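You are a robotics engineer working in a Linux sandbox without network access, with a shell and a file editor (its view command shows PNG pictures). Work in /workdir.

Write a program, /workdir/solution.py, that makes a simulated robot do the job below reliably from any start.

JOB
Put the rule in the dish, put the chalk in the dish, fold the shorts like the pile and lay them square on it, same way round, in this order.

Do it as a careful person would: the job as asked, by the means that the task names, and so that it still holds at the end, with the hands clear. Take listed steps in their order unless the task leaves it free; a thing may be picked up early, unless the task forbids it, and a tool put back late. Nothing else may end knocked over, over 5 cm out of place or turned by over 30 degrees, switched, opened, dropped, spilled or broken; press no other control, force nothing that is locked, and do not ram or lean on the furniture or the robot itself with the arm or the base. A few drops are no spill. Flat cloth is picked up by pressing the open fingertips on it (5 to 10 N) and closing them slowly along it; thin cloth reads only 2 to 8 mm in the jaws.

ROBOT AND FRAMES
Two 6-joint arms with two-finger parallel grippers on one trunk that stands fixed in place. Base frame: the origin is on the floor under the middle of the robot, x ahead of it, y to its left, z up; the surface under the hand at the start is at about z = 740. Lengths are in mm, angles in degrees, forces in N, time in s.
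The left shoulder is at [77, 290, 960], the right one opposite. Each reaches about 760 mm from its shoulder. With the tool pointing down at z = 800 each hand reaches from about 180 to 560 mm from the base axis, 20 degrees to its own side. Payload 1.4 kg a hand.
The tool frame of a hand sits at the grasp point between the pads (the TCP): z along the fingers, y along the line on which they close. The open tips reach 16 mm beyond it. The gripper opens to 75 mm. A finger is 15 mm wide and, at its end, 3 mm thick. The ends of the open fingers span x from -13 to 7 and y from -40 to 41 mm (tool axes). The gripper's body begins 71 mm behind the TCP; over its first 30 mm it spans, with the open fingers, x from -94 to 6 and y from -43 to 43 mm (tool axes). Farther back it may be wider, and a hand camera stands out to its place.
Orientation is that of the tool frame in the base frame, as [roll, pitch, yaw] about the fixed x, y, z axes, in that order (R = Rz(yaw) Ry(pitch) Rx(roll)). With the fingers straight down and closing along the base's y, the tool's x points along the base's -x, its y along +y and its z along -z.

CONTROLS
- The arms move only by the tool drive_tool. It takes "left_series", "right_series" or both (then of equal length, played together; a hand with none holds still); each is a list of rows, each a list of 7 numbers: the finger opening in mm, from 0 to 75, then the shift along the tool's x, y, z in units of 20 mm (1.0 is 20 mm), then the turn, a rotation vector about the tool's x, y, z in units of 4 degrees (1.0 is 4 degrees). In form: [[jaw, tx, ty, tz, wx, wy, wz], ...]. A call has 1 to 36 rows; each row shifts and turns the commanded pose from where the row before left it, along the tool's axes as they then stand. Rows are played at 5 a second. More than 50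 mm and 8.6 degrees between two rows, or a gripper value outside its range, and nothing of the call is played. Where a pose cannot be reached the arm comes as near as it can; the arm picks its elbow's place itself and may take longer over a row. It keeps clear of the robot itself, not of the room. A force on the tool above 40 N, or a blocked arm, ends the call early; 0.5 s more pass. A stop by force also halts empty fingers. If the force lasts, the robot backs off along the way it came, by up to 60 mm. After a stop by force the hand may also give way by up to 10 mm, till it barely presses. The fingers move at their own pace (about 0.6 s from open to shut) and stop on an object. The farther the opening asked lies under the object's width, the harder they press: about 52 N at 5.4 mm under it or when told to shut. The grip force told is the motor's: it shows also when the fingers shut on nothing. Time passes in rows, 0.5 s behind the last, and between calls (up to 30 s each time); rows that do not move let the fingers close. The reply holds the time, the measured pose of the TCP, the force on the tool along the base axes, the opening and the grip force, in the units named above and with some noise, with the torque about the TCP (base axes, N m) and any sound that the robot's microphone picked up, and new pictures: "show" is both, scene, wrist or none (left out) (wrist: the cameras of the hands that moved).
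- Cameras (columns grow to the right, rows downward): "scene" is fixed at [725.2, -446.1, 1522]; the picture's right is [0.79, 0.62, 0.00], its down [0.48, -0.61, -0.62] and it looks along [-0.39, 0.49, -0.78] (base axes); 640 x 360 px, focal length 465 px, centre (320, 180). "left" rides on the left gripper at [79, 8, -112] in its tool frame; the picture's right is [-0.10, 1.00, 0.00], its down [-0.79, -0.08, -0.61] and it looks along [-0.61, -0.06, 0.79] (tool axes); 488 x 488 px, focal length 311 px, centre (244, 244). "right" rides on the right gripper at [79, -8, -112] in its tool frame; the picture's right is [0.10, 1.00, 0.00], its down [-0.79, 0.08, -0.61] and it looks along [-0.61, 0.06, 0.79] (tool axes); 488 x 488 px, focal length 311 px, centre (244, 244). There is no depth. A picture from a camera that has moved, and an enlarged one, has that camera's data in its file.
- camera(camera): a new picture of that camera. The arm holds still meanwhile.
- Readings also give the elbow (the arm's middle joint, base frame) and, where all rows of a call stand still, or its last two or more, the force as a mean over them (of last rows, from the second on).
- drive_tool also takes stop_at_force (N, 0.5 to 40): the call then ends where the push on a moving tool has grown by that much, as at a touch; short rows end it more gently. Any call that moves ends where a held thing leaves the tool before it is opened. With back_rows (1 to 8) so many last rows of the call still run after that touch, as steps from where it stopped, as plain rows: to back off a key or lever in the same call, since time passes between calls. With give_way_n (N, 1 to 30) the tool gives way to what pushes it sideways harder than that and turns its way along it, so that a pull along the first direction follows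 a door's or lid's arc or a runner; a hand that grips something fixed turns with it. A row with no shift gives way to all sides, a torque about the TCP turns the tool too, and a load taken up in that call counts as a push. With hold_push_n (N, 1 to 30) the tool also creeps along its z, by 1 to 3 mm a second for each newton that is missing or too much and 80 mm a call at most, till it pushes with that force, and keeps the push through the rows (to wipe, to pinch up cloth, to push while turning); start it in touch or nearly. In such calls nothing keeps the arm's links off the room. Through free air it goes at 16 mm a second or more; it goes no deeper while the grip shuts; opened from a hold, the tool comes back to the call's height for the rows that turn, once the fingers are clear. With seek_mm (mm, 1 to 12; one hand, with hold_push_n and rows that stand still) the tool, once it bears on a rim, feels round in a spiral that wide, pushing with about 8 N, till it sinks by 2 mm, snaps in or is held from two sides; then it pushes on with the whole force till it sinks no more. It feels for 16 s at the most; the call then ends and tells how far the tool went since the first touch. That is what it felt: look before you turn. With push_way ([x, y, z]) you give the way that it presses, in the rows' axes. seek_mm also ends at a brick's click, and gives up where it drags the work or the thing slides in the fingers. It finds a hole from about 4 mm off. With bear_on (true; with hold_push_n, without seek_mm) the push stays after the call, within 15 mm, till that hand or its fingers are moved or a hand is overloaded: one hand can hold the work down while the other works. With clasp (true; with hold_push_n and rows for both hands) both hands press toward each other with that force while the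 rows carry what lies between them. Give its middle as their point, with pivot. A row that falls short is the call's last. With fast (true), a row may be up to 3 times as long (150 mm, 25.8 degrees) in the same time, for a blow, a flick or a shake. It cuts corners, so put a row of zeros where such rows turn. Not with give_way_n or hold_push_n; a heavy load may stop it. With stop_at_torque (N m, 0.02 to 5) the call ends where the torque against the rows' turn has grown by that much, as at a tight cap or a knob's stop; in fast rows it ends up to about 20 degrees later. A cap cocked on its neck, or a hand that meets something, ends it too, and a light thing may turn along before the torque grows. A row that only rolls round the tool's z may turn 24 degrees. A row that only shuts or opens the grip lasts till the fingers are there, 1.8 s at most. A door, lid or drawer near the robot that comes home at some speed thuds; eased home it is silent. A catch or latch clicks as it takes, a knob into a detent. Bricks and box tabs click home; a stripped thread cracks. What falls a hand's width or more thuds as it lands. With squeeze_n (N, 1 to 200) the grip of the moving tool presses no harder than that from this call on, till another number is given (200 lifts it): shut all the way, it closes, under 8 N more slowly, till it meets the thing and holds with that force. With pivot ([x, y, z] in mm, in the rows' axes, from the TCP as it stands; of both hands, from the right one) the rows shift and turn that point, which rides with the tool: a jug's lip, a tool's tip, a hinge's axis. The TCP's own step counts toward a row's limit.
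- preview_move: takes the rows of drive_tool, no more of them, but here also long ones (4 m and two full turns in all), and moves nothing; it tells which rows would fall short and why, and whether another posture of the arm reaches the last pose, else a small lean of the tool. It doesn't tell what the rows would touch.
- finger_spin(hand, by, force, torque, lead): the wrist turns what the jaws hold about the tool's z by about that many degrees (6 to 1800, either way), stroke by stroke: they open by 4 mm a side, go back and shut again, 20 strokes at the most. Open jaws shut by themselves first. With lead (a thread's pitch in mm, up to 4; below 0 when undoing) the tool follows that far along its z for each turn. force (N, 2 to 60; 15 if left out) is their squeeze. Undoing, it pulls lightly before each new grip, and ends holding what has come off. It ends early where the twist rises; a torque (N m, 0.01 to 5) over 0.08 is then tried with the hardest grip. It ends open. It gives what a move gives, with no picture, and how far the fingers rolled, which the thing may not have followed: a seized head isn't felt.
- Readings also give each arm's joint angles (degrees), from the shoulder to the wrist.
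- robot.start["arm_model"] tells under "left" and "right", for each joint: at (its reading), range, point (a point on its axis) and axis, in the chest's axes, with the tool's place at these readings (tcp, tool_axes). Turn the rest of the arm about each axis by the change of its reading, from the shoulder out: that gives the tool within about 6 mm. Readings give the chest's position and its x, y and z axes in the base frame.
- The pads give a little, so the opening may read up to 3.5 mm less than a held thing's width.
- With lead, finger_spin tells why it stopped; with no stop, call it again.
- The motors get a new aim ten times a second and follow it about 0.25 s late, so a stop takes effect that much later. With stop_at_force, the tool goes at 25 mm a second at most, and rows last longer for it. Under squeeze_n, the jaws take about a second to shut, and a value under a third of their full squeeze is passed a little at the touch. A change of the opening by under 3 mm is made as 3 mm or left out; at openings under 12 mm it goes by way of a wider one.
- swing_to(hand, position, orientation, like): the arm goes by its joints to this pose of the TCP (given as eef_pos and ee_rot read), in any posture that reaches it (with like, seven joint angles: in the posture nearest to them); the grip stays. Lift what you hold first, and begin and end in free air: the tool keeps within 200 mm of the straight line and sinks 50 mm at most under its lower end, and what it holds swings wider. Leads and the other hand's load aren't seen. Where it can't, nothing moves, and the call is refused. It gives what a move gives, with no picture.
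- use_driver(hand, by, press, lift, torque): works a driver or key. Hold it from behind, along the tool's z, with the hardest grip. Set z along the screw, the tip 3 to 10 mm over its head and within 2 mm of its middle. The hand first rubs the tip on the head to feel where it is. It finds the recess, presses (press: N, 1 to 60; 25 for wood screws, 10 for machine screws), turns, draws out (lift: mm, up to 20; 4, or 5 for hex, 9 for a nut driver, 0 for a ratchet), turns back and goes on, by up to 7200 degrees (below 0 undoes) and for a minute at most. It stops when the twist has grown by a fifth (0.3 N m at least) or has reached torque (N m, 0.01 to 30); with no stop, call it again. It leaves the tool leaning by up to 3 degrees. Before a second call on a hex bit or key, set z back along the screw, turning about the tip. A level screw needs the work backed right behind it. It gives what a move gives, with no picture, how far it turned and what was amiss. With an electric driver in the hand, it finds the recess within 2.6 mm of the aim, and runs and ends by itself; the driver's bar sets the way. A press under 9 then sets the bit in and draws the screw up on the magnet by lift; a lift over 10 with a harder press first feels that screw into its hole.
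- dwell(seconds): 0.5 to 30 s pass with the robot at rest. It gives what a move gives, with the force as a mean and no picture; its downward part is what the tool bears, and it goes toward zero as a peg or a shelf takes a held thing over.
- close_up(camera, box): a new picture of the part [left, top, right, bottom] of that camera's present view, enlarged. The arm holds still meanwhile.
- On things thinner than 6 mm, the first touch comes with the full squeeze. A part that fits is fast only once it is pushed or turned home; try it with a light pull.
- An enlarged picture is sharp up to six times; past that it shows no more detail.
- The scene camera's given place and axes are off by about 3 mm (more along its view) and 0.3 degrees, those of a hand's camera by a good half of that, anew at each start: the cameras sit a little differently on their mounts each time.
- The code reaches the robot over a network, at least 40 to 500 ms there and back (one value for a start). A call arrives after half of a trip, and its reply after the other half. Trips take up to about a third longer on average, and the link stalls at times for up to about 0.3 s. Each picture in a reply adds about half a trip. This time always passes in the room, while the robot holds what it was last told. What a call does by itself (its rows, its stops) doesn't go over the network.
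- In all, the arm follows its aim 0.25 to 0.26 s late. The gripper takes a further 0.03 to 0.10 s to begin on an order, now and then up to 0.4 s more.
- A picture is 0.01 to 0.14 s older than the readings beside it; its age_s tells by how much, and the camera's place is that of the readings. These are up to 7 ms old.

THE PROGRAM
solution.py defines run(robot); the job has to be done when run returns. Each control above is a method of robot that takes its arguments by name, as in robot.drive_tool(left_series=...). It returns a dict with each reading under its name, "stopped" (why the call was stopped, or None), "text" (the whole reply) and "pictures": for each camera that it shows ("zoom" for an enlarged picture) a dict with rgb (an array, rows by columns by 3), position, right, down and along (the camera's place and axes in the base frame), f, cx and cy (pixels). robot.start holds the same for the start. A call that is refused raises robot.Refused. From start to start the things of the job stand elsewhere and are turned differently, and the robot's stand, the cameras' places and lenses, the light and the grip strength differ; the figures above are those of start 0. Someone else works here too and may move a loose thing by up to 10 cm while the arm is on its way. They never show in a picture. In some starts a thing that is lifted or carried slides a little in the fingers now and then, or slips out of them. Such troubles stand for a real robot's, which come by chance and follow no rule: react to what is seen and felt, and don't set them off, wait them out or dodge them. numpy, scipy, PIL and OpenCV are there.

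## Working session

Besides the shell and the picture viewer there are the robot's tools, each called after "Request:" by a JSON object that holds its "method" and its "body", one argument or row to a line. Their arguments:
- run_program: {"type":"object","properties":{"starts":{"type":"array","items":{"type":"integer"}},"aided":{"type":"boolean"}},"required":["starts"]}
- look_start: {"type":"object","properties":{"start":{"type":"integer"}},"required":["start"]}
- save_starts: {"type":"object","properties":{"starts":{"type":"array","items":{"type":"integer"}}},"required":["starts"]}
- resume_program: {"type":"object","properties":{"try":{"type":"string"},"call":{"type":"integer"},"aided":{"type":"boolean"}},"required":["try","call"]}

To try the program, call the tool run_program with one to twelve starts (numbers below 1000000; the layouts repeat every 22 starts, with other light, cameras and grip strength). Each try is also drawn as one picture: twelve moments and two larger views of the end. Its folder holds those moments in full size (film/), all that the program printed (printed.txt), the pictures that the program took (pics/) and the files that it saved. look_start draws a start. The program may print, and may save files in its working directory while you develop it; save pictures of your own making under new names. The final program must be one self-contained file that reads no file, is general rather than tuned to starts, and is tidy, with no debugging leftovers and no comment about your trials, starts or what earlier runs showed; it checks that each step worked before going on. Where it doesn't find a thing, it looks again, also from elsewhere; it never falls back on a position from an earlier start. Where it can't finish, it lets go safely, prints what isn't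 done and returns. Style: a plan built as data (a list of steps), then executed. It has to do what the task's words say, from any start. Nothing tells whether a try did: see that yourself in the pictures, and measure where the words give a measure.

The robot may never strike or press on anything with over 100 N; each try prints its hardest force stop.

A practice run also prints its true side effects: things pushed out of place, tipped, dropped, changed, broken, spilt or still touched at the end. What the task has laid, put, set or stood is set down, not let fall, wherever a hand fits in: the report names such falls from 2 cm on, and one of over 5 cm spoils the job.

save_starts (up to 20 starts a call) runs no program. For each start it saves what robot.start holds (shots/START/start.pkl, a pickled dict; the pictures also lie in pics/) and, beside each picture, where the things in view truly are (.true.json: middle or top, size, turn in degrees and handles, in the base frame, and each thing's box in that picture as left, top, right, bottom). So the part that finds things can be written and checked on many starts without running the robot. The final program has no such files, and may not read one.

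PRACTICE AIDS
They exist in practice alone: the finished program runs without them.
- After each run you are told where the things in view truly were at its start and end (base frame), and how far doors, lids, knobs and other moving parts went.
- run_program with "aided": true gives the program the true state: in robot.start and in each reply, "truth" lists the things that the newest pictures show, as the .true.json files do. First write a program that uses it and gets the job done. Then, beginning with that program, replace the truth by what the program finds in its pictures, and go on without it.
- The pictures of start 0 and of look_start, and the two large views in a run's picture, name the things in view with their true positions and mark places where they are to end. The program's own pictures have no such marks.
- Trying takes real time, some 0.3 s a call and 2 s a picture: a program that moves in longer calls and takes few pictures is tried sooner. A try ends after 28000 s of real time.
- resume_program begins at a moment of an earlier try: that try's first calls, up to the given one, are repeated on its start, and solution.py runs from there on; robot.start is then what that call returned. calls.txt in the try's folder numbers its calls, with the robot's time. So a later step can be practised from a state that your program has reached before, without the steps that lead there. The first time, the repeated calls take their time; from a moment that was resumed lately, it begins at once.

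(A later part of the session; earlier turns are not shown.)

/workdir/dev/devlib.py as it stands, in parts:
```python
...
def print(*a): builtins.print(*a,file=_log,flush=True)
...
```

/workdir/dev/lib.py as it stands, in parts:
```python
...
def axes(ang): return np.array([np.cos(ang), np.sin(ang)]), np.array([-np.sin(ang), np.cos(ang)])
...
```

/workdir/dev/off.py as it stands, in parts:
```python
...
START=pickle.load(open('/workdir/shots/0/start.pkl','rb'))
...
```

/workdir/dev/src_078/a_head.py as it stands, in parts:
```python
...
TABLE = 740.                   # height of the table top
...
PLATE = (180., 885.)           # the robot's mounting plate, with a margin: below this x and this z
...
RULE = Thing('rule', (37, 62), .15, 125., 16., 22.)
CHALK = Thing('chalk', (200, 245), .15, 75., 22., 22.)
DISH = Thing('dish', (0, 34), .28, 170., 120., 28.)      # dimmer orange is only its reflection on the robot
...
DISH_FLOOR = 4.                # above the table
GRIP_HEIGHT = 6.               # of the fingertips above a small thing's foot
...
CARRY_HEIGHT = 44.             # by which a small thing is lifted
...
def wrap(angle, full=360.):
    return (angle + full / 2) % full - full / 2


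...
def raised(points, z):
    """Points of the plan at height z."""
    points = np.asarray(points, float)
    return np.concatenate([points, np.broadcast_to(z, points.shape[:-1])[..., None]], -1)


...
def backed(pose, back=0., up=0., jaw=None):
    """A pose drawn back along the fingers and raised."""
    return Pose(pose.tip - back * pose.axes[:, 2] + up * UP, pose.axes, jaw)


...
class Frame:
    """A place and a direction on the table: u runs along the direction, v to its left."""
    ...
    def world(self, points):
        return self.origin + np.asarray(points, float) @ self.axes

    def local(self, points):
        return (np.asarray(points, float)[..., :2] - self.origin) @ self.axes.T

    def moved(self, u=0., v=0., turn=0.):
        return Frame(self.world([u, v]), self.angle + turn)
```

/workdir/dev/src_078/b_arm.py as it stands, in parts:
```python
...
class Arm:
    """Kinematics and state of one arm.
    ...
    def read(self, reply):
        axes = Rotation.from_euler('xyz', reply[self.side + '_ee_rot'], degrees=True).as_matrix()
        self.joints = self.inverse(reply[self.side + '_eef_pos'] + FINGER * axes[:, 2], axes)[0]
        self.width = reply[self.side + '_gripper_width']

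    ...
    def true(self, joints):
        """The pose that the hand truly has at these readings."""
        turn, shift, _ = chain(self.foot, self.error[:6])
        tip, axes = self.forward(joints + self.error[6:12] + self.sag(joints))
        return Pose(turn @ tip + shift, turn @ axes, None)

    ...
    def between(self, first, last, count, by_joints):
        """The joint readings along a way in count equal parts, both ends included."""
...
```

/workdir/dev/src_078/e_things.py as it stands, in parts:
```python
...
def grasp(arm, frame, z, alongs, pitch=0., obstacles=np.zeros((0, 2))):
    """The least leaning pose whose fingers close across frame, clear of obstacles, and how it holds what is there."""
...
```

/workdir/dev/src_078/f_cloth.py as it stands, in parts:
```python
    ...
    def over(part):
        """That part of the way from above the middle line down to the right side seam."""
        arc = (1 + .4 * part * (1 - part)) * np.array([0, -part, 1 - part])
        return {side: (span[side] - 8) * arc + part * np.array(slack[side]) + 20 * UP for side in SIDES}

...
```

View /workdir/view/t.png

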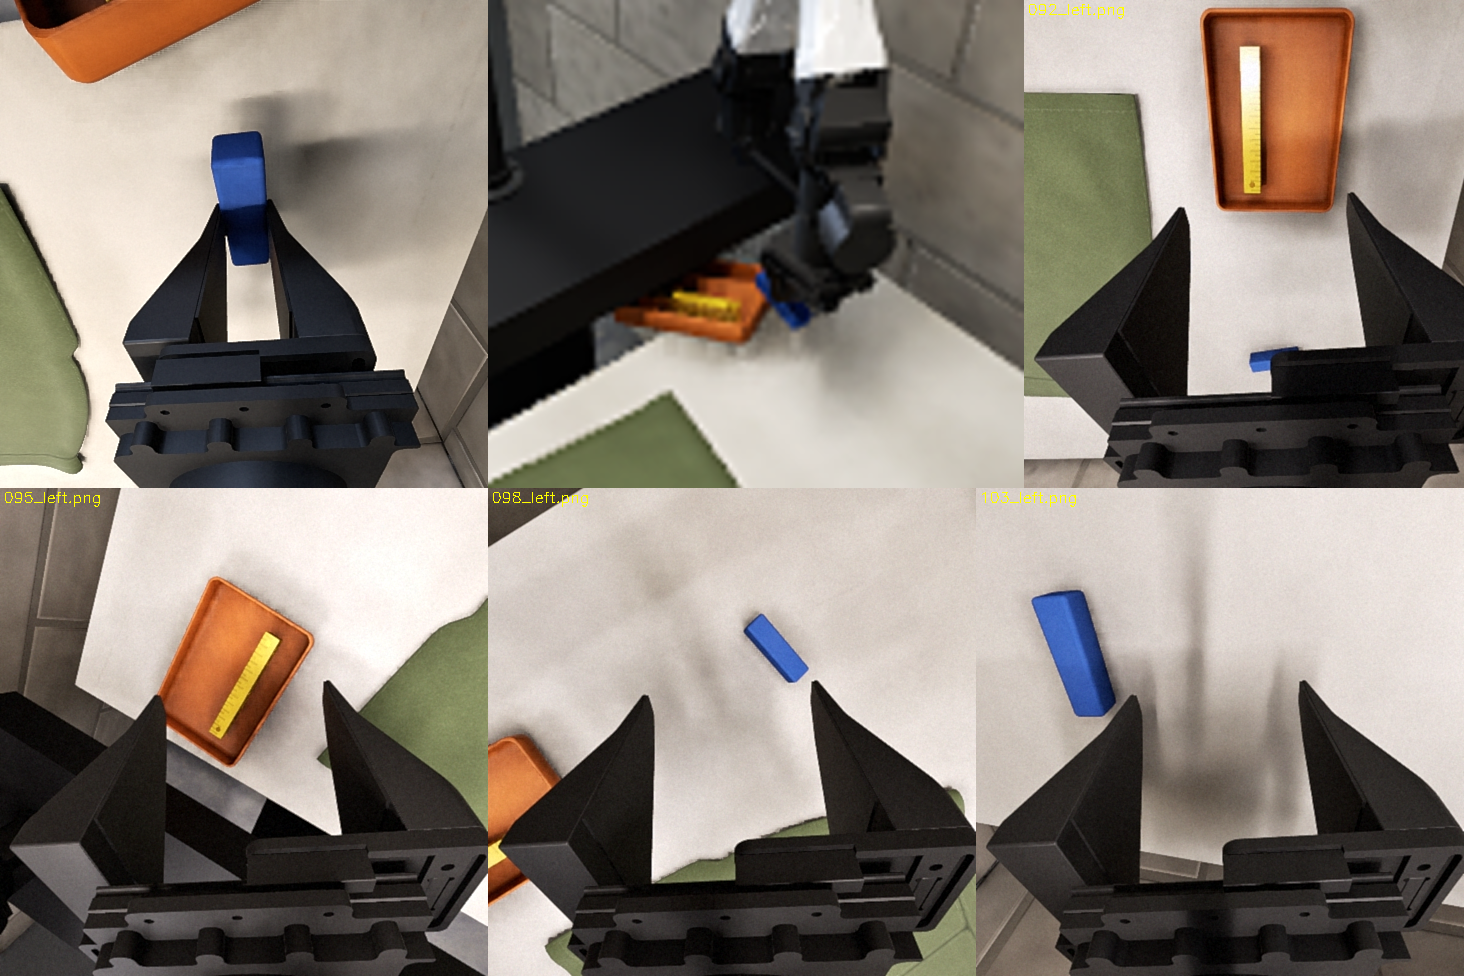

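```bash
cd /workdir && grep -n "CARRY_HEIGHT =" dev/src_0*/a_head.py; cat > dev/t101.py <<'E'
exec(open('/workdir/dev/off.py').read())
import json
arm=Arm(START,'left')
L={0:((311,161,-105),(520,260,97),(643,185,-4)),1:((302,200,-68),(445,168,-75),(596,211,155)),2:((293,205,-95),(495,193,-60),(626,181,99)),3:((281,158,-112),(464,37,145),(546,201,-170)),
4:((315,178,-119),(508,259,-159),(603,122,-26)),5:((287,146,-92),(437,162,-77),(559,124,128)),6:((286,237,-90),(520,220,-138),(699,60,-175)),7:((242,111,-93),(421,63,-83),(566,84,22)),
8:((354,227,-69),(501,187,-96),(657,239,46)),9:((298,225,-97),(462,168,-143),(536,282,98)),10:((304,177,-68),(484,188,-86),(659,54,-69)),11:((268,128,-81),(431,55,-59),(546,156,177)),
12:((257,96,-90),(494,162,-37),(501,14,19)),13:((379,224,-97),(511,176,-79),(648,224,158)),14:((254,108,-85),(547,47,-101),(479,39,-127)),15:((301,183,-90),(545,255,124),(520,63,-24)),
16:((339,175,-100),(488,181,59),(604,141,16)),17:((276,115,-97),(414,109,-93),(483,79,-121)),18:((345,335,-91),(530,338,17),(656,228,-162)),19:((245,120,-95),(486,111,-120),(622,16,125)),
20:((318,181,-79),(494,129,-135),(597,140,-81)),21:((313,167,-86),(522,95,63),(537,212,-61))}
def paths(k,thing,p,side):
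    d=L[k][0]; dish=Frame(d[:2],wrap(d[2]+90,180)); fr=Frame(p[:2],wrap(p[2],180))
    pose,hold=grasp(arm,fr,TABLE+GRIP_HEIGHT,np.linspace(-1,1,7)*(thing.length/2-12))
    corners=fr.world(np.mgrid[-1:1:9j,-1:1:2j].reshape(2,-1).T*[thing.length/2,thing.width/2]); own=(raised(corners,TABLE)-pose.tip)@pose.axes
    place=dish.moved(np.clip(PLATE[0]+DISH.length/2-dish.origin[0],0,(DISH.length-thing.length)/2-10),side*DISH.width/5.2)
    end,placing=grasp(arm,place,TABLE+DISH_FLOOR+GRIP_HEIGHT,[hold.along],hold.pitch)
    dip=abs(np.sin(np.radians(hold.pitch-placing.pitch)))*(thing.length/2+abs(hold.along))
    return dish,own,backed(pose,0,CARRY_HEIGHT),backed(end,0,CARRY_HEIGHT+dip),hold,placing
if __name__=='__main__':
  for k in L:
    out=[]
    for thing,p,side in ((RULE,L[k][1],-1),(CHALK,L[k][2],1)):
        dish,own,a,b,hold,placing=paths(k,thing,p,side); low=[];tz=[]
        for q in arm.between(a,b,40,True):
            t=arm.true(q); P=t.tip+own@t.axes.T; over=(np.abs(dish.local(P))<[88,63]).all(1); tz.append(t.tip[2]); low.append(P[over,2].min() if over.any() else 999)
        out.append('%s pitch %3d>%3d tip z %.0f..%.0f clearance %3.0f'%(thing.name,hold.pitch,placing.pitch,min(tz),max(tz),min(low)-768))
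    print(k,' | '.join(out))
E
python3 dev/t101.py; python3 - <<'E'
import cv2,glob,numpy as np
T=[]
for n in ('106','113','123','133'):
    im=cv2.imread('/workdir/runs/077_start530/pics/%s_left.png'%n); cv2.putText(im,n,(3,14),0,.5,(0,255,255),1); T.append(cv2.resize(im,(400,400)))
cv2.imwrite('/workdir/view/t.png',np.hstack(T))
E
cat runs/077_start530/pics/113_left.json; grep -n "" runs/077_start530/calls.txt | sed -n 80,95p
```

```text
dev/src_037/a_head.py:37:CARRY_HEIGHT = 45.             # by which a small thing is lifted
dev/src_039/a_head.py:38:CARRY_HEIGHT = 45.             # by which a small thing is lifted
dev/src_040/a_head.py:39:CARRY_HEIGHT = 45.             # by which a small thing is lifted
dev/src_041/a_head.py:40:CARRY_HEIGHT = 45.             # by which a small thing is lifted
dev/src_042/a_head.py:41:CARRY_HEIGHT = 45.             # by which a small thing is lifted
dev/src_049/a_head.py:41:CARRY_HEIGHT = 45.             # by which a small thing is lifted
dev/src_050/a_head.py:41:CARRY_HEIGHT = 45.             # by which a small thing is lifted
dev/src_054/a_head.py:42:CARRY_HEIGHT = 45.             # by which a small thing is lifted
dev/src_056/a_head.py:42:CARRY_HEIGHT = 45.             # by which a small thing is lifted
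dev/src_057/a_head.py:43:CARRY_HEIGHT = 45.             # by which a small thing is lifted
dev/src_061/a_head.py:43:CARRY_HEIGHT = 45.             # by which a small thing is lifted
dev/src_066/a_head.py:44:CARRY_HEIGHT = 45.             # by which a small thing is lifted
dev/src_066b/a_head.py:44:CARRY_HEIGHT = 45.             # by which a small thing is lifted
dev/src_067/a_head.py:44:CARRY_HEIGHT = 45.             # by which a small thing is lifted
dev/src_069/a_head.py:44:CARRY_HEIGHT = 45.             # by which a small thing is lifted
dev/src_075/a_head.py:45:CARRY_HEIGHT = 44.             # by which a small thing is lifted
dev/src_077/a_head.py:45:CARRY_HEIGHT = 44.             # by which a small thing is lifted
dev/src_078/a_head.py:45:CARRY_HEIGHT = 44.             # by which a small thing is lifted
0 rule pitch   0>  0 tip z 790..797 clearance  20 | chalk pitch  26> 14 tip z 790..818 clearance  20
1 rule pitch   0>  0 tip z 790..796 clearance  18 | chalk pitch  16>  4 tip z 790..813 clearance  20
2 rule pitch   0>  0 tip z 790..800 clearance  20 | chalk pitch  -6> -6 tip z 790..798 clearance  19
3 rule pitch   4>  2 tip z 790..805 clearance  20 | chalk pitch   6>  2 tip z 790..807 clearance  20
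4 rule pitch   0>  0 tip z 790..799 clearance  20 | chalk pitch  22> 22 tip z 790..816 clearance  20
5 rule pitch   0>  0 tip z 790..795 clearance  18 | chalk pitch  12>  0 tip z 790..809 clearance  20
6 rule pitch   0>  0 tip z 790..804 clearance  20 | chalk pitch  44>  0 tip z 790..828 clearance  20
7 rule pitch   0>  0 tip z 790..797 clearance  20 | chalk pitch  16>  0 tip z 790..811 clearance  20
8 rule pitch   0>  0 tip z 790..795 clearance  19 | chalk pitch  24> 24 tip z 790..817 clearance  18
9 rule pitch   0>  0 tip z 790..798 clearance  20 | chalk pitch   0>  0 tip z 790..802 clearance  20
10 rule pitch   0>  0 tip z 790..797 clearance  20 | chalk pitch  36>  4 tip z 790..820 clearance  19
11 rule pitch   0>  0 tip z 790..799 clearance  20 | chalk pitch   8>  0 tip z 790..810 clearance  20
12 rule pitch   0>  0 tip z 790..799 clearance  20 | chalk pitch   8>  0 tip z 790..807 clearance  19
13 rule pitch   0>  0 tip z 790..796 clearance  18 | chalk pitch  26> 26 tip z 790..811 clearance  20
14 rule pitch  -4> -4 tip z 790..799 clearance  19 | chalk pitch   0>  0 tip z 790..803 clearance  20
15 rule pitch   2>  2 tip z 790..803 clearance  20 | chalk pitch  10>  6 tip z 790..811 clearance  20
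16 rule pitch   0>  0 tip z 790..795 clearance  18 | chalk pitch  20> 20 tip z 790..812 clearance  19
17 rule pitch   0>  0 tip z 790..794 clearance  18 | chalk pitch   0>  0 tip z 790..799 clearance  20
18 rule pitch   2>  2 tip z 790..801 clearance  20 | chalk pitch  26> 26 tip z 790..820 clearance  19
19 rule pitch   0>  0 tip z 790..798 clearance  20 | chalk pitch  32>  0 tip z 790..817 clearance  20
20 rule pitch   0>  0 tip z 790..798 clearance  20 | chalk pitch  -6> -6 tip z 790..798 clearance  19
21 rule pitch   0>  0 tip z 790..800 clearance  20 | chalk pitch   2>  2 tip z 790..803 clearance  20
{"position": [232.3, 244.1, 926.3], "right": [0.1984, 0.9801, 0.01], "down": [0.8295, -0.1734, 0.531], "along": [0.5221, -0.0971, -0.8474], "f": 310.6, "cx": 244.0, "cy": 244.0, "age_s": 0.025}80:80 154.9 s camera
81:81 162.7 s drive_tool
82:82 164.5 s drive_tool
83:83 164.8 s camera
84:84 166.7 s drive_tool
85:85 168.3 s drive_tool
86:86 168.6 s camera
87:87 170.5 s drive_tool
88:88 172.4 s drive_tool
89:89 175.4 s drive_tool
90:90 177.3 s drive_tool
91:91 183.2 s drive_tool
92:92 183.5 s camera
93:93 189.2 s drive_tool
94:94 195.6 s drive_tool
95:95 195.9 s camera
```

View /workdir/view/t.png

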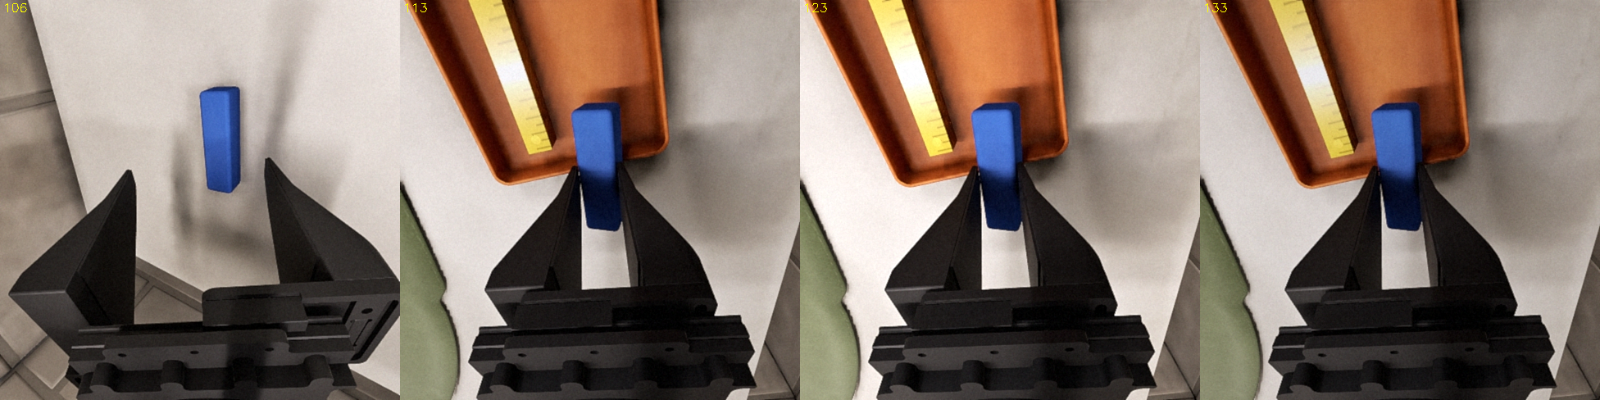

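```bash
cd /workdir && cat > dev/e44.py <<'E'
import pickle
def run(robot):
    def tru(r):
        T=r['truth']; T=T if isinstance(T,list) else list(T.values())
        return [(t.get('name'),t.get('centre') or t.get('middle'),t.get('yaw'),t.get('tilt')) for t in T if 'shorts' not in str(t.get('name'))]
    print(robot.start['text'][:900])
    print(robot.start['left_eef_pos'],robot.start['left_ee_rot'])
    for _ in range(3):
        r=robot.camera(camera='scene'); print(r.get('clock'),tru(r))
E
cat src/*.py dev/e44.py > solution.py
```

```text
(no output)
```

Request:
{"method": "resume_program", "body": {
  "try": "runs/079_start533",
  "call": 82,
  "aided": true
}}

```text
start 533: the program ran to its end; ended at 181 s after 3 calls; force stops 0; side effects: crew chalk is still touched; picture: runs/080_start533/film.png
truly, at the start (base frame, mm): rule middle [437.0, 162.0, 751.0], turned -77.0 degrees; crew dish top [287.0, 146.0, 744.0], turned -92.0 degrees; chalk middle [559.0, 124.0, 751.0], turned 128.0 degrees; work shorts middle [468.0, -310.0, 743.0], its own corners (two of the hem, then the upper outer ends) [[259.0, 27.0, 746.0], [203.0, -605.0, 746.0], [691.0, -529.0, 747.0], [725.0, -137.0, 751.0]], the middle of its top edge [709.0, -331.0, 742.0], 100% lying open; dish middle [287.0, 146.0, 754.0], turned -92.0 degrees
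truly, at the end (base frame, mm): rule middle [-16.0, 231.0, 57.0], turned 148.0 degrees; chalk middle [287.0, 172.0, 798.0], turned 178.0 degrees; work shorts middle [468.0, -310.0, 743.0], its own corners (two of the hem, then the upper outer ends) [[259.0, 27.0, 746.0], [203.0, -605.0, 746.0], [691.0, -529.0, 747.0], [725.0, -137.0, 751.0]], the middle of its top edge [709.0, -331.0, 742.0], 100% lying open; folded shorts middle [495.0, -812.0, 764.0], turned -82.0 degrees; folded shorts middle [477.0, -812.0, 748.0], turned -84.0 degrees
clock: 178.5
left_eef_pos: [284.4, 181.0, 817.4]
left_ee_rot: [176.0, -1.2, 172.3]
left_ft_force: [0.8, -0.8, -3.1]
left_mean force: [1.17, 0.06, -1.73]
left_moment: [0.01, 0.08, -0.07]
left_gripper_width: 21.3
left_grasp_force: 30.5
left_joint angles: [26.9, 18.9, 0.0, 122.4, 41.2, 93.4, 19.2]
left_elbow: [153.9, 252.0, 1209.8]
right_eef_pos: [266.8, -591.5, 997.2]
right_ee_rot: [180.0, 10.4, 128.9]
right_ft_force: [-0.3, -0.8, -0.3]
right_mean force: [-0.09, -0.18, -0.3]
right_moment: [-0.04, 0.04, 0.03]
right_gripper_width: 74.9
right_grasp_force: 0.1
right_joint angles: [-54.5, 19.2, 0.0, 77.2, 73.2, 89.4, -3.4]
right_elbow: [122.0, -387.1, 1208.9]
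left joints allow a turn about the tool's z of: [140.0, -100.0]
chest position: [0.1, 0.1, 960.0]
chest axes: [[1.0, 0.0, 0.0], [0.0, 1.0, 0.0], [0.0, 0.0, 1.0]]
[284.4, 181.0, 817.4] [176.0, -1.2, 172.3]
None [('rule', [125.0, 121.0, 671.0], 33.0, 64), ('chalk', [272.0, 179.0, 792.0], 178.0, 14), ('dish', [124.0, 142.0, 666.0], -83.0, 65)]
None [('rule', [-16.0, 231.0, 57.0], 148.0, 180), ('chalk', [287.0, 172.0, 798.0], 178.0, 12)]
None [('rule', [-16.0, 231.0, 57.0], 148.0, 180), ('chalk', [287.0, 172.0, 798.0], 178.0, 12)]
```

Request:
{"method": "resume_program", "body": {
  "try": "runs/079_start533",
  "call": 81,
  "aided": true
}}

```text
start 533: the program ran to its end; ended at 175 s after 3 calls; force stops 0; side effects: crew chalk is still touched; picture: runs/081_start533/film.png
truly, at the start (base frame, mm): rule middle [437.0, 162.0, 751.0], turned -77.0 degrees; crew dish top [287.0, 146.0, 744.0], turned -92.0 degrees; chalk middle [559.0, 124.0, 751.0], turned 128.0 degrees; work shorts middle [468.0, -310.0, 743.0], its own corners (two of the hem, then the upper outer ends) [[259.0, 27.0, 746.0], [203.0, -605.0, 746.0], [691.0, -529.0, 747.0], [725.0, -137.0, 751.0]], the middle of its top edge [709.0, -331.0, 742.0], 100% lying open; dish middle [287.0, 146.0, 754.0], turned -92.0 degrees
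truly, at the end (base frame, mm): rule middle [283.0, 125.0, 755.0], turned -3.0 degrees; crew dish top [286.0, 146.0, 744.0], turned -92.0 degrees; chalk middle [554.0, 125.0, 787.0], turned 128.0 degrees; work shorts middle [468.0, -310.0, 743.0], its own corners (two of the hem, then the upper outer ends) [[259.0, 27.0, 746.0], [203.0, -605.0, 746.0], [691.0, -529.0, 747.0], [725.0, -137.0, 751.0]], the middle of its top edge [709.0, -331.0, 742.0], 100% lying open; dish middle [286.0, 146.0, 754.0], turned -92.0 degrees; folded shorts middle [495.0, -812.0, 764.0], turned -82.0 degrees; folded shorts middle [477.0, -812.0, 748.0], turned -84.0 degrees
clock: 173.1
left_eef_pos: [565.4, 123.3, 807.6]
left_ee_rot: [176.3, 10.2, 122.0]
left_ft_force: [3.7, -2.2, -1.9]
left_moment: [-0.05, -0.04, -0.03]
left_gripper_width: 21.3
left_grasp_force: 30.6
left_joint angles: [21.1, 75.3, 0.0, 22.9, 71.4, 86.9, -36.3]
left_elbow: [317.2, 200.9, 1027.0]
right_eef_pos: [266.5, -591.4, 996.9]
right_ee_rot: [180.0, 10.4, 128.9]
right_ft_force: [0.7, -0.2, -0.1]
right_moment: [-0.06, -0.01, 0.01]
right_gripper_width: 74.9
right_grasp_force: 0.1
right_joint angles: [-54.5, 19.2, 0.0, 77.2, 73.2, 89.4, -3.4]
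right_elbow: [122.0, -387.1, 1209.0]
left joints allow a turn about the tool's z of: [80.0, 0.0]
chest position: [0.1, 0.1, 960.0]
chest axes: [[1.0, 0.0, 0.0], [0.0, 1.0, 0.0], [0.0, 0.0, 1.0]]
[565.4, 123.3, 807.6] [176.3, 10.2, 122.0]
None [('rule', [283.0, 125.0, 755.0], -3.0, 0), ('crew dish', None, -92.0, None), ('chalk', [554.0, 125.0, 788.0], 128.0, 2), ('dish', [286.0, 146.0, 754.0], -92.0, 0)]
None [('rule', [283.0, 125.0, 755.0], -3.0, 0), ('crew dish', None, -92.0, None), ('chalk', [554.0, 125.0, 788.0], 128.0, 2), ('dish', [286.0, 146.0, 754.0], -92.0, 0)]
None [('rule', [283.0, 125.0, 755.0], -3.0, 0), ('crew dish', None, -92.0, None), ('chalk', [554.0, 125.0, 787.0], 128.0, 2), ('dish', [286.0, 146.0, 754.0], -92.0, 0)]
```

```bash
cd /workdir && ls && ls dev | tail -50 && cat src/*.py | md5sum && md5sum solution.py && wc -l src/*.py && cat dev/e44.py
```

```text
__pycache__
dev
my.txt
pics
runs
shots
solution.py
src
start0
view
t7.py
t70.py
t71.py
t72.py
t73.py
t74.pkl
t74.py
t75.py
t76.npy
t76.py
t77.pkl
t77.py
t78.py
t79.npy
t79.py
t8.py
t80.pkl
t80.py
t81.py
t82.py
t83.py
t84.pkl
t84.py
t85.py
t86.py
t87.pkl
t87.py
t88.py
t89.py
t9.py
t90.py
t91.py
t92.py
t93.py
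t94.py
t95.sh
t96.py
t97.py
t98.py
t99.py
tl.py
tow2.py
towdata.py
towfit.py
tows.pkl
tows2.pkl
truepose.py
v.py
views.pkl
watch.pkl
b015051e92265714e8a925a34f4c07b6  -
c1b38905721911f0826e94e342454643  solution.py
  133 src/a_head.py
  174 src/b_arm.py
  268 src/c_vision.py
  114 src/d_hands.py
  204 src/e_things.py
  225 src/f_cloth.py
  156 src/g_pile.py
   44 src/h_plan.py
 1318 total
import pickle
def run(robot):
    def tru(r):
        T=r['truth']; T=T if isinstance(T,list) else list(T.values())
        return [(t.get('name'),t.get('centre') or t.get('middle'),t.get('yaw'),t.get('tilt')) for t in T if 'shorts' not in str(t.get('name'))]
    print(robot.start['text'][:900])
    print(robot.start['left_eef_pos'],robot.start['left_ee_rot'])
    for _ in range(3):
        r=robot.camera(camera='scene'); print(r.get('clock'),tru(r))
```

```bash
cd /workdir && cat src/a_head.py src/b_arm.py
```

```text
"""Puts the rule and the chalk in the dish, folds the shorts like the pile and lays them on it.

Lengths are in mm. Angles of hands and things are in degrees, joint angles in radians. All
poses are true poses in the base frame: the arms' joint offsets are found first, from pictures.
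"""
from collections import namedtuple
from itertools import product

import cv2
import numpy as np
from scipy.ndimage import binary_fill_holes, gaussian_filter1d
from scipy.optimize import least_squares, minimize
from scipy.spatial import cKDTree
from scipy.spatial.transform import Rotation

TABLE = 740.                   # height of the table top
WORKSPACE = np.array([[120., -1100.], [960., 520.]])
PLATE = (180., 885.)           # the robot's mounting plate, with a margin: below this x and this z
FINGER = 16.                   # how far the fingertips reach beyond the TCP
UP = np.array([0., 0., 1.])
SIDES = ('left', 'right')

Pose = namedtuple('Pose', 'tip axes jaw')
Thing = namedtuple('Thing', 'name hues dimmest length width height')

RULE = Thing('rule', (37, 62), .15, 125., 16., 22.)
CHALK = Thing('chalk', (200, 245), .15, 75., 22., 22.)
DISH = Thing('dish', (0, 34), .28, 170., 120., 28.)      # dimmer orange is only its reflection on the robot
CLOTH_HUES = (62, 125)
DISH_FLOOR = 4.                # above the table
GRIP_HEIGHT = 6.               # of the fingertips above a small thing's foot
FINGER_SWEEP = (20., 36.)      # the room that the open fingers need to each side, along and across a small thing
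FINGER_ROOM = 34.              # that a finger needs between the shorts and the dish
TOW_ROOM = 500.                # that a tow needs between the spine of the shorts and that of the pile
TOW_REACH = 695.               # how far from its foot an arm can hold cloth with the hand leaning out
TRAILER_LENGTH = 195.          # towed shorts follow the grip like a trailer of this length,
TRAILER_SKEW = 8.              # which runs straight when pulled by this much off their diagonal,
TRAILER_CLIMB = -6.2           # and turns by this much as it climbs the pile
TOW_AIMS = {640: (-1, -2, -1.5),    # shift and turn from the pile's frame that make up for the give of the cloth,
            680: (-5, 6, -1.2)}     # by how far from the arm's foot the tow ends
TOW_WARP = .25                 # for each degree of their widest swing, the shorts trail this much farther behind
HEM_CLEARANCE = -45.           # the grip crosses the pile's spine this near its end, so the hems miss that corner
EDGE_BITE = dict(left=41, right=44)      # cloth between the open fingers; more of it rolls up as they close
FOLDING_PLACE = (445, -28), -5     # with the crotch here and so turned, both hands reach both sides of the fold
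CARRY_HEIGHT = 44.             # by which a small thing is lifted

# Poses in free air, as fingertip x, y, z and yaw, pitch, roll. The survey's bend each joint both ways.
PARKED = dict(left=(290, 300, 1000, 0, 12, 0), right=(270, -600, 980, -50, 12, 0))
SURVEY = dict(
    left=[(290, 30, 1040, 25, -35, -45), (260, 10, 1070, 50, -15, -30), (290, -40, 1070, -65, 25, 30),
          (310, 20, 840, -50, 40, -30), (430, -40, 920, -145, -35, 35), (560, 70, 870, -115, 30, 40),
          (450, 110, 1060, -130, 5, 25), (300, 250, 990, -95, 30, 25)],
    right=[(280, -360, 950, -10, 0, 20), (260, -20, 880, -5, 5, -15), (250, -160, 940, 110, -35, -35),
           (520, -210, 870, 90, 5, 0), (410, -380, 940, 90, -25, -25), (510, -380, 1060, 95, 10, -30),
           (500, -220, 980, -80, 0, 15), (350, -260, 960, -115, -20, 40)])


class Failed(Exception):
    """A step that cannot be finished."""


# ---------------------------------------------------------------- geometry

def wrap(angle, full=360.):
    return (angle + full / 2) % full - full / 2


def heading(vector):
    return np.degrees(np.arctan2(vector[1], vector[0]))


def norm(vectors):
    return np.linalg.norm(vectors, axis=-1)


def raised(points, z):
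    """Points of the plan at height z."""
    points = np.asarray(points, float)
    return np.concatenate([points, np.broadcast_to(z, points.shape[:-1])[..., None]], -1)


def tool_axes(yaw, pitch=0., roll=0.):
    """Fingers down and closing across yaw; pitch leans the tips along yaw, roll to its left."""
    angles = np.stack(np.broadcast_arrays(yaw, roll, np.negative(pitch)), -1)
    return Rotation.from_euler('ZXY', angles, degrees=True).as_matrix() @ np.diag([-1., 1., -1.])


def backed(pose, back=0., up=0., jaw=None):
    """A pose drawn back along the fingers and raised."""
    return Pose(pose.tip - back * pose.axes[:, 2] + up * UP, pose.axes, jaw)


def shifted(pose, shift, up=0.):
    """A pose moved along the table and raised."""
    return pose._replace(tip=pose.tip + raised(shift, up))


def chain(screws, amounts):
    """The rigid motion (turn, shift) of a chain of joints, and where its screws then lie."""
    turn, shift, moved = np.eye(3), np.zeros(3), []
    for screw, amount in zip(screws, amounts):
        axis, slide = screw[:3], screw[3:]
        moved.append(np.r_[turn @ axis, turn @ slide + np.cross(shift, turn @ axis)])
        step = Rotation.from_rotvec(axis * amount).as_matrix()
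        shift = shift + turn @ ((np.eye(3) - step) @ np.cross(axis, slide) if axis.any() else slide * amount)
        turn = turn @ step
    return turn, shift, np.array(moved)


def free_screws(centre):
    """Three slides and three turns about a point."""
    return np.block([[np.zeros((3, 3)), np.eye(3)], [np.eye(3), np.cross(centre, np.eye(3))]])


class Frame:
    """A place and a direction on the table: u runs along the direction, v to its left."""

    def __init__(self, origin, angle):
        self.origin, self.angle = np.array(origin, float), float(angle)
        self.u = np.array([np.cos(np.radians(angle)), np.sin(np.radians(angle))])
        self.v = np.array([-self.u[1], self.u[0]])
        self.axes = np.array([self.u, self.v])

    def world(self, points):
        return self.origin + np.asarray(points, float) @ self.axes

    def local(self, points):
        return (np.asarray(points, float)[..., :2] - self.origin) @ self.axes.T

    def moved(self, u=0., v=0., turn=0.):
        return Frame(self.world([u, v]), self.angle + turn)


# ---------------------------------------------------------------- arms

class Arm:
    """Kinematics and state of one arm.

    Its error is what the readings leave out: a shift and turn of its foot, an offset of each
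    joint, and a shift and turn of its camera. The joints also sag under the hand's weight.
    """

    spread = np.r_[7, 4, 2, np.radians([.4, 1.2, .6, .1, 1.2, .3, 2, 1.7, 2]), [1.5] * 3, np.radians([.2] * 3)]
    jitter = np.r_[[.8] * 3, np.radians([.12] * 3)]
    softness = np.radians([0, .23, -.32, .96, .79, 1.74]) / 300      # per mm of lever
    camera, gaze = np.array([79., 0., -128.]), np.array([-.39, 0., .92])      # from the tips, tool axes
    hull = np.array([[106, y, -138] for y in (-25, 25)] + [[-44, y, -216] for y in (-45, 45)]
                    + [[x, y, -87] for x in (-94, 6) for y in (-43, 43)], float)

    def __init__(self, start, side):
        model = start['arm_model'][side]
        real = norm(model['axis']) > .5
        chest = UP * round(start['chest position'][2])
        axis = np.array(model['axis'])[real]
        axis /= norm(axis)[:, None]
        point = np.array(model['point'])[real] + chest
        self.side, self.error, self.tints = side, np.zeros(18), []
        self.limits = np.radians(model['range'])[real]
        self.foot, self.screws = free_screws(point[0]), np.c_[axis, np.cross(point, axis)]
        self.home_joints = np.radians(model['at'])[real]
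        self.home_axes = Rotation.from_matrix(np.transpose(model['tool_axes'])).as_matrix()
        self.home_tip = model['tcp'] + chest + FINGER * self.home_axes[:, 2]

        wrist = point[5] + axis[5] * (axis[5] @ (point[4] - point[5]))
        self.wrist = self.home_axes.T @ (wrist - self.home_tip)
        self.base, self.knots = point[0, :2], point[1:4]
        self.shoulder = norm(point[1, :2] - self.base), point[1, 2]
        self.links = norm(np.diff([point[1], point[2], point[3], wrist], axis=0))
        fingers = self.home_axes[:, 2]
        self.senses = np.sign([axis[0, 2], 1, 1, 1, axis[4] @ np.cross(fingers, axis[1]), axis[5] @ fingers])
        self.zeros = np.zeros(6)
        self.zeros = self.home_joints - self.inverse(self.home_tip, self.home_axes)[0]
        self.read(start)
        self.command = self.joints

    def read(self, reply):
        axes = Rotation.from_euler('xyz', reply[self.side + '_ee_rot'], degrees=True).as_matrix()
        self.joints = self.inverse(reply[self.side + '_eef_pos'] + FINGER * axes[:, 2], axes)[0]
        self.width = reply[self.side + '_gripper_width']

    def forward(self, joints):
        turn, shift, _ = chain(self.screws, joints - self.home_joints)
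        return turn @ self.home_tip + shift, turn @ self.home_axes

    def inverse(self, tip, axes):
        """Joint angles for (stacked) poses, and how many mm of stretch the arm has left."""
        wrist = tip + axes @ self.wrist
        swivel = np.arctan2(wrist[..., 1] - self.base[1], wrist[..., 0] - self.base[0])
        out = np.stack([np.cos(swivel), np.sin(swivel), 0 * swivel], -1)
        fingers = axes[..., 2]
        pitch = np.arctan2((fingers * out).sum(-1), -fingers[..., 2])
        swing = np.arcsin(np.clip((fingers * np.cross(UP, out)).sum(-1), -1, 1))
        hinge = out * np.cos(pitch)[..., None] + UP * np.sin(pitch)[..., None]
        roll = np.arctan2((axes[..., 1] * hinge).sum(-1), -(axes[..., 0] * hinge).sum(-1))
        upper, fore, hand = self.links
        ahead = norm(wrist[..., :2] - self.base) - self.shoulder[0] - hand * np.sin(pitch)
        above = wrist[..., 2] - self.shoulder[1] + hand * np.cos(pitch)
        span = np.hypot(ahead, above)
        elbow = np.arccos(np.clip((span ** 2 - upper ** 2 - fore ** 2) / (2 * upper * fore), -1, 1))
        lean = np.arctan2(ahead, above) - np.arctan2(fore * np.sin(elbow), upper + fore * np.cos(elbow))
        joints = np.stack([swivel, lean, elbow, np.pi - pitch - lean - elbow, swing, roll], -1)
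        return wrap(joints * self.senses + self.zeros, 2 * np.pi), upper + fore - span

    def solve(self, tip, axes):
        """The readings at which the hand truly has this pose, and the room (mm or degrees) to a limit."""
        turn, shift, _ = chain(self.foot, self.error[:6])
        joints, stretch = self.inverse((tip - shift) @ turn, turn.T @ axes)
        joints = joints - self.error[6:12]
        room = np.degrees(np.minimum(joints - self.limits[:, 0], self.limits[:, 1] - joints))
        return joints, np.minimum(room.min(-1), stretch)

    def sag(self, joints):
        turn, shift, screws = chain(self.screws, joints - self.home_joints)
        return -self.softness * (np.cross(screws[:, :3], turn @ self.home_tip + shift) + screws[:, 3:])[:, 2]

    def true(self, joints):
        """The pose that the hand truly has at these readings."""
        turn, shift, _ = chain(self.foot, self.error[:6])
        tip, axes = self.forward(joints + self.error[6:12] + self.sag(joints))
        return Pose(turn @ tip + shift, turn @ axes, None)

    def rebase(self, shift):
        """Notes that the commanded pose lies elsewhere than was thought."""
        tip, axes = self.forward(self.command)
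        self.command = self.inverse(tip + shift, axes)[0]

    def camera_chain(self, place):
        """The screws through which the error moves the camera as it now stands, and their sag."""
        turn, _, screws = chain(self.screws, self.joints - self.home_joints)
        axes = (turn @ self.home_axes).T
        mount = np.block([[np.zeros((3, 3)), axes], [axes, np.cross(place, axes)]])
        return np.r_[self.foot, screws, mount], np.r_[np.zeros(6), self.sag(self.joints), np.zeros(6)]

    def lean(self, tip, yaw, pitch=0., roll=0., level=1., room=8., floor=TABLE + 18):
        """The pitch and roll nearest to the given ones with which the hand gets to tip, or None.

        level is how much more the roll counts than the pitch; the hand's body stays above floor.
        """
        pitches, rolls = (grid.ravel() for grid in np.meshgrid(pitch + np.arange(-60, 61, 2.),
                                                               roll + np.arange(-60, 61, 2.)))
        axes = tool_axes(yaw, pitches, rolls)
        x, _, z = (tip + self.hull @ axes.transpose(0, 2, 1)).T
        fits = (self.solve(tip, axes)[1] > room) & (z > np.where(x < PLATE[0], PLATE[1], floor)).all(0)
        strain = np.maximum(25 - self.inverse(tip, axes)[1], 0)      # a straight arm misreads its forces
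        best = np.where(fits, (pitches - pitch) ** 2 + level * (rolls - roll) ** 2 + strain ** 2 / 2, np.inf).argmin()
        return (pitches[best], rolls[best]) if fits.any() else None

    def reach(self, tip, yaw, pitch=0., roll=0., jaw=None, short=0, **terms):
        """A pose at tip that leans as nearly as asked. If need be, it stays short of tip by up to that much."""
        inward = raised(Frame(self.base, heading(self.base - tip[:2])).u, 0)
        for by in range(0, short + 1, 5):
            lean = self.lean(tip + by * inward, yaw, pitch, roll, **terms)
            if lean:
                return Pose(tip + by * inward, tool_axes(yaw, *lean), jaw)
        raise Failed(f'the {self.side} hand cannot reach {tip.round()}')

    def aim(self, target, place, other):
        """A pose in free air, clear of the other arm, whose camera looks at target from near place, or None."""
        yaws, pitches, rolls, scales = (grid.ravel() for grid in np.meshgrid(
            np.arange(-180, 180, 10.), np.arange(-45, 46, 7.5), np.arange(-45, 46, 7.5), [.8, 1., 1.25, 1.6]))
        axes = tool_axes(yaws, pitches, rolls)
        cameras = target - axes @ self.gaze * (norm(place - target) * scales)[:, None]
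        tips = cameras - axes @ self.camera
        joints, room = self.solve(tips, axes)
        parts = np.stack([tips, cameras, tips + axes @ self.wrist])
        free = ((room > 12) & (parts[..., 2] > TABLE + 120).all(0) & (parts[..., 0] > PLATE[0] + 30).all(0)
                & (cKDTree(other.balls()[:, :3]).query(parts)[0] > 170).all(0))
        best = np.where(free, norm(cameras - place) + 12 * norm(joints - self.joints), np.inf).argmin()
        return Pose(tips[best], axes[best], 75.) if free.any() else None

    def balls(self):
        """Spheres (x, y, z, radius) that roughly cover the arm as it now stands."""
        knots = [turn @ point + shift for count, point in enumerate(self.knots, 1)
                 for turn, shift, _ in [chain(self.screws[:count], self.joints - self.home_joints)]]
        tip, axes = self.forward(self.joints)
        knots += [tip + axes @ self.wrist, tip + axes @ [-44, 0, -150]]
        limbs = raised(np.linspace(knots[:-1], knots[1:], 9).reshape(-1, 3), 48.)
        back = np.tile(np.linspace(0, 110, 16), 2)
        radii, signs = 5 + .2 * back, np.repeat([1, -1], 16)
        fingers = np.c_[-.08 * back, signs * (self.width / 2 + radii - 4), -back, radii]
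        hand = np.r_[fingers, [[-12, y, -105, 30] for y in range(-45, 46, 15)]]
        return np.r_[limbs, np.c_[tip + hand[:, :3] @ axes.T, hand[:, 3]]]

    def between(self, first, last, count, by_joints):
        """The joint readings along a way in count equal parts, both ends included."""
        parts = np.linspace(0, 1, count + 1)[:, None]
        if by_joints:
            way = self.solve(*first[:2])[0] * (1 - parts) + self.solve(*last[:2])[0] * parts
        else:
            turn = Rotation.from_matrix(first.axes.T @ last.axes).as_rotvec()
            axes = first.axes @ Rotation.from_rotvec(turn * parts).as_matrix()
            way = self.solve(first.tip * (1 - parts) + last.tip * parts, axes)[0]
        way = way - self.sag(way[0]) * (1 - parts) - self.sag(way[-1]) * parts
        return np.clip(way, self.limits[:, 0] + .02, self.limits[:, 1] - .02)

    def steps(self, way):
        """The shifts (mm) and turns (degrees) of the TCP, in its own axes, along joint readings."""
        tips, axes = map(np.array, zip(*map(self.forward, way)))
        shifts = np.einsum('nji,nj->ni', axes[:-1], np.diff(tips - FINGER * axes[..., 2], axis=0))
        return shifts, Rotation.from_matrix(axes[:-1].transpose(0, 2, 1) @ axes[1:]).as_rotvec(degrees=True)

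    def count(self, first, last, step, by_joints):
        """How many rows of at most step mm a way takes."""
        shifts, turns = self.steps(self.between(first, last, 12, by_joints))
        return int(12 * max(norm(shifts).max() / step, norm(turns).max() / 7)) + 1
```

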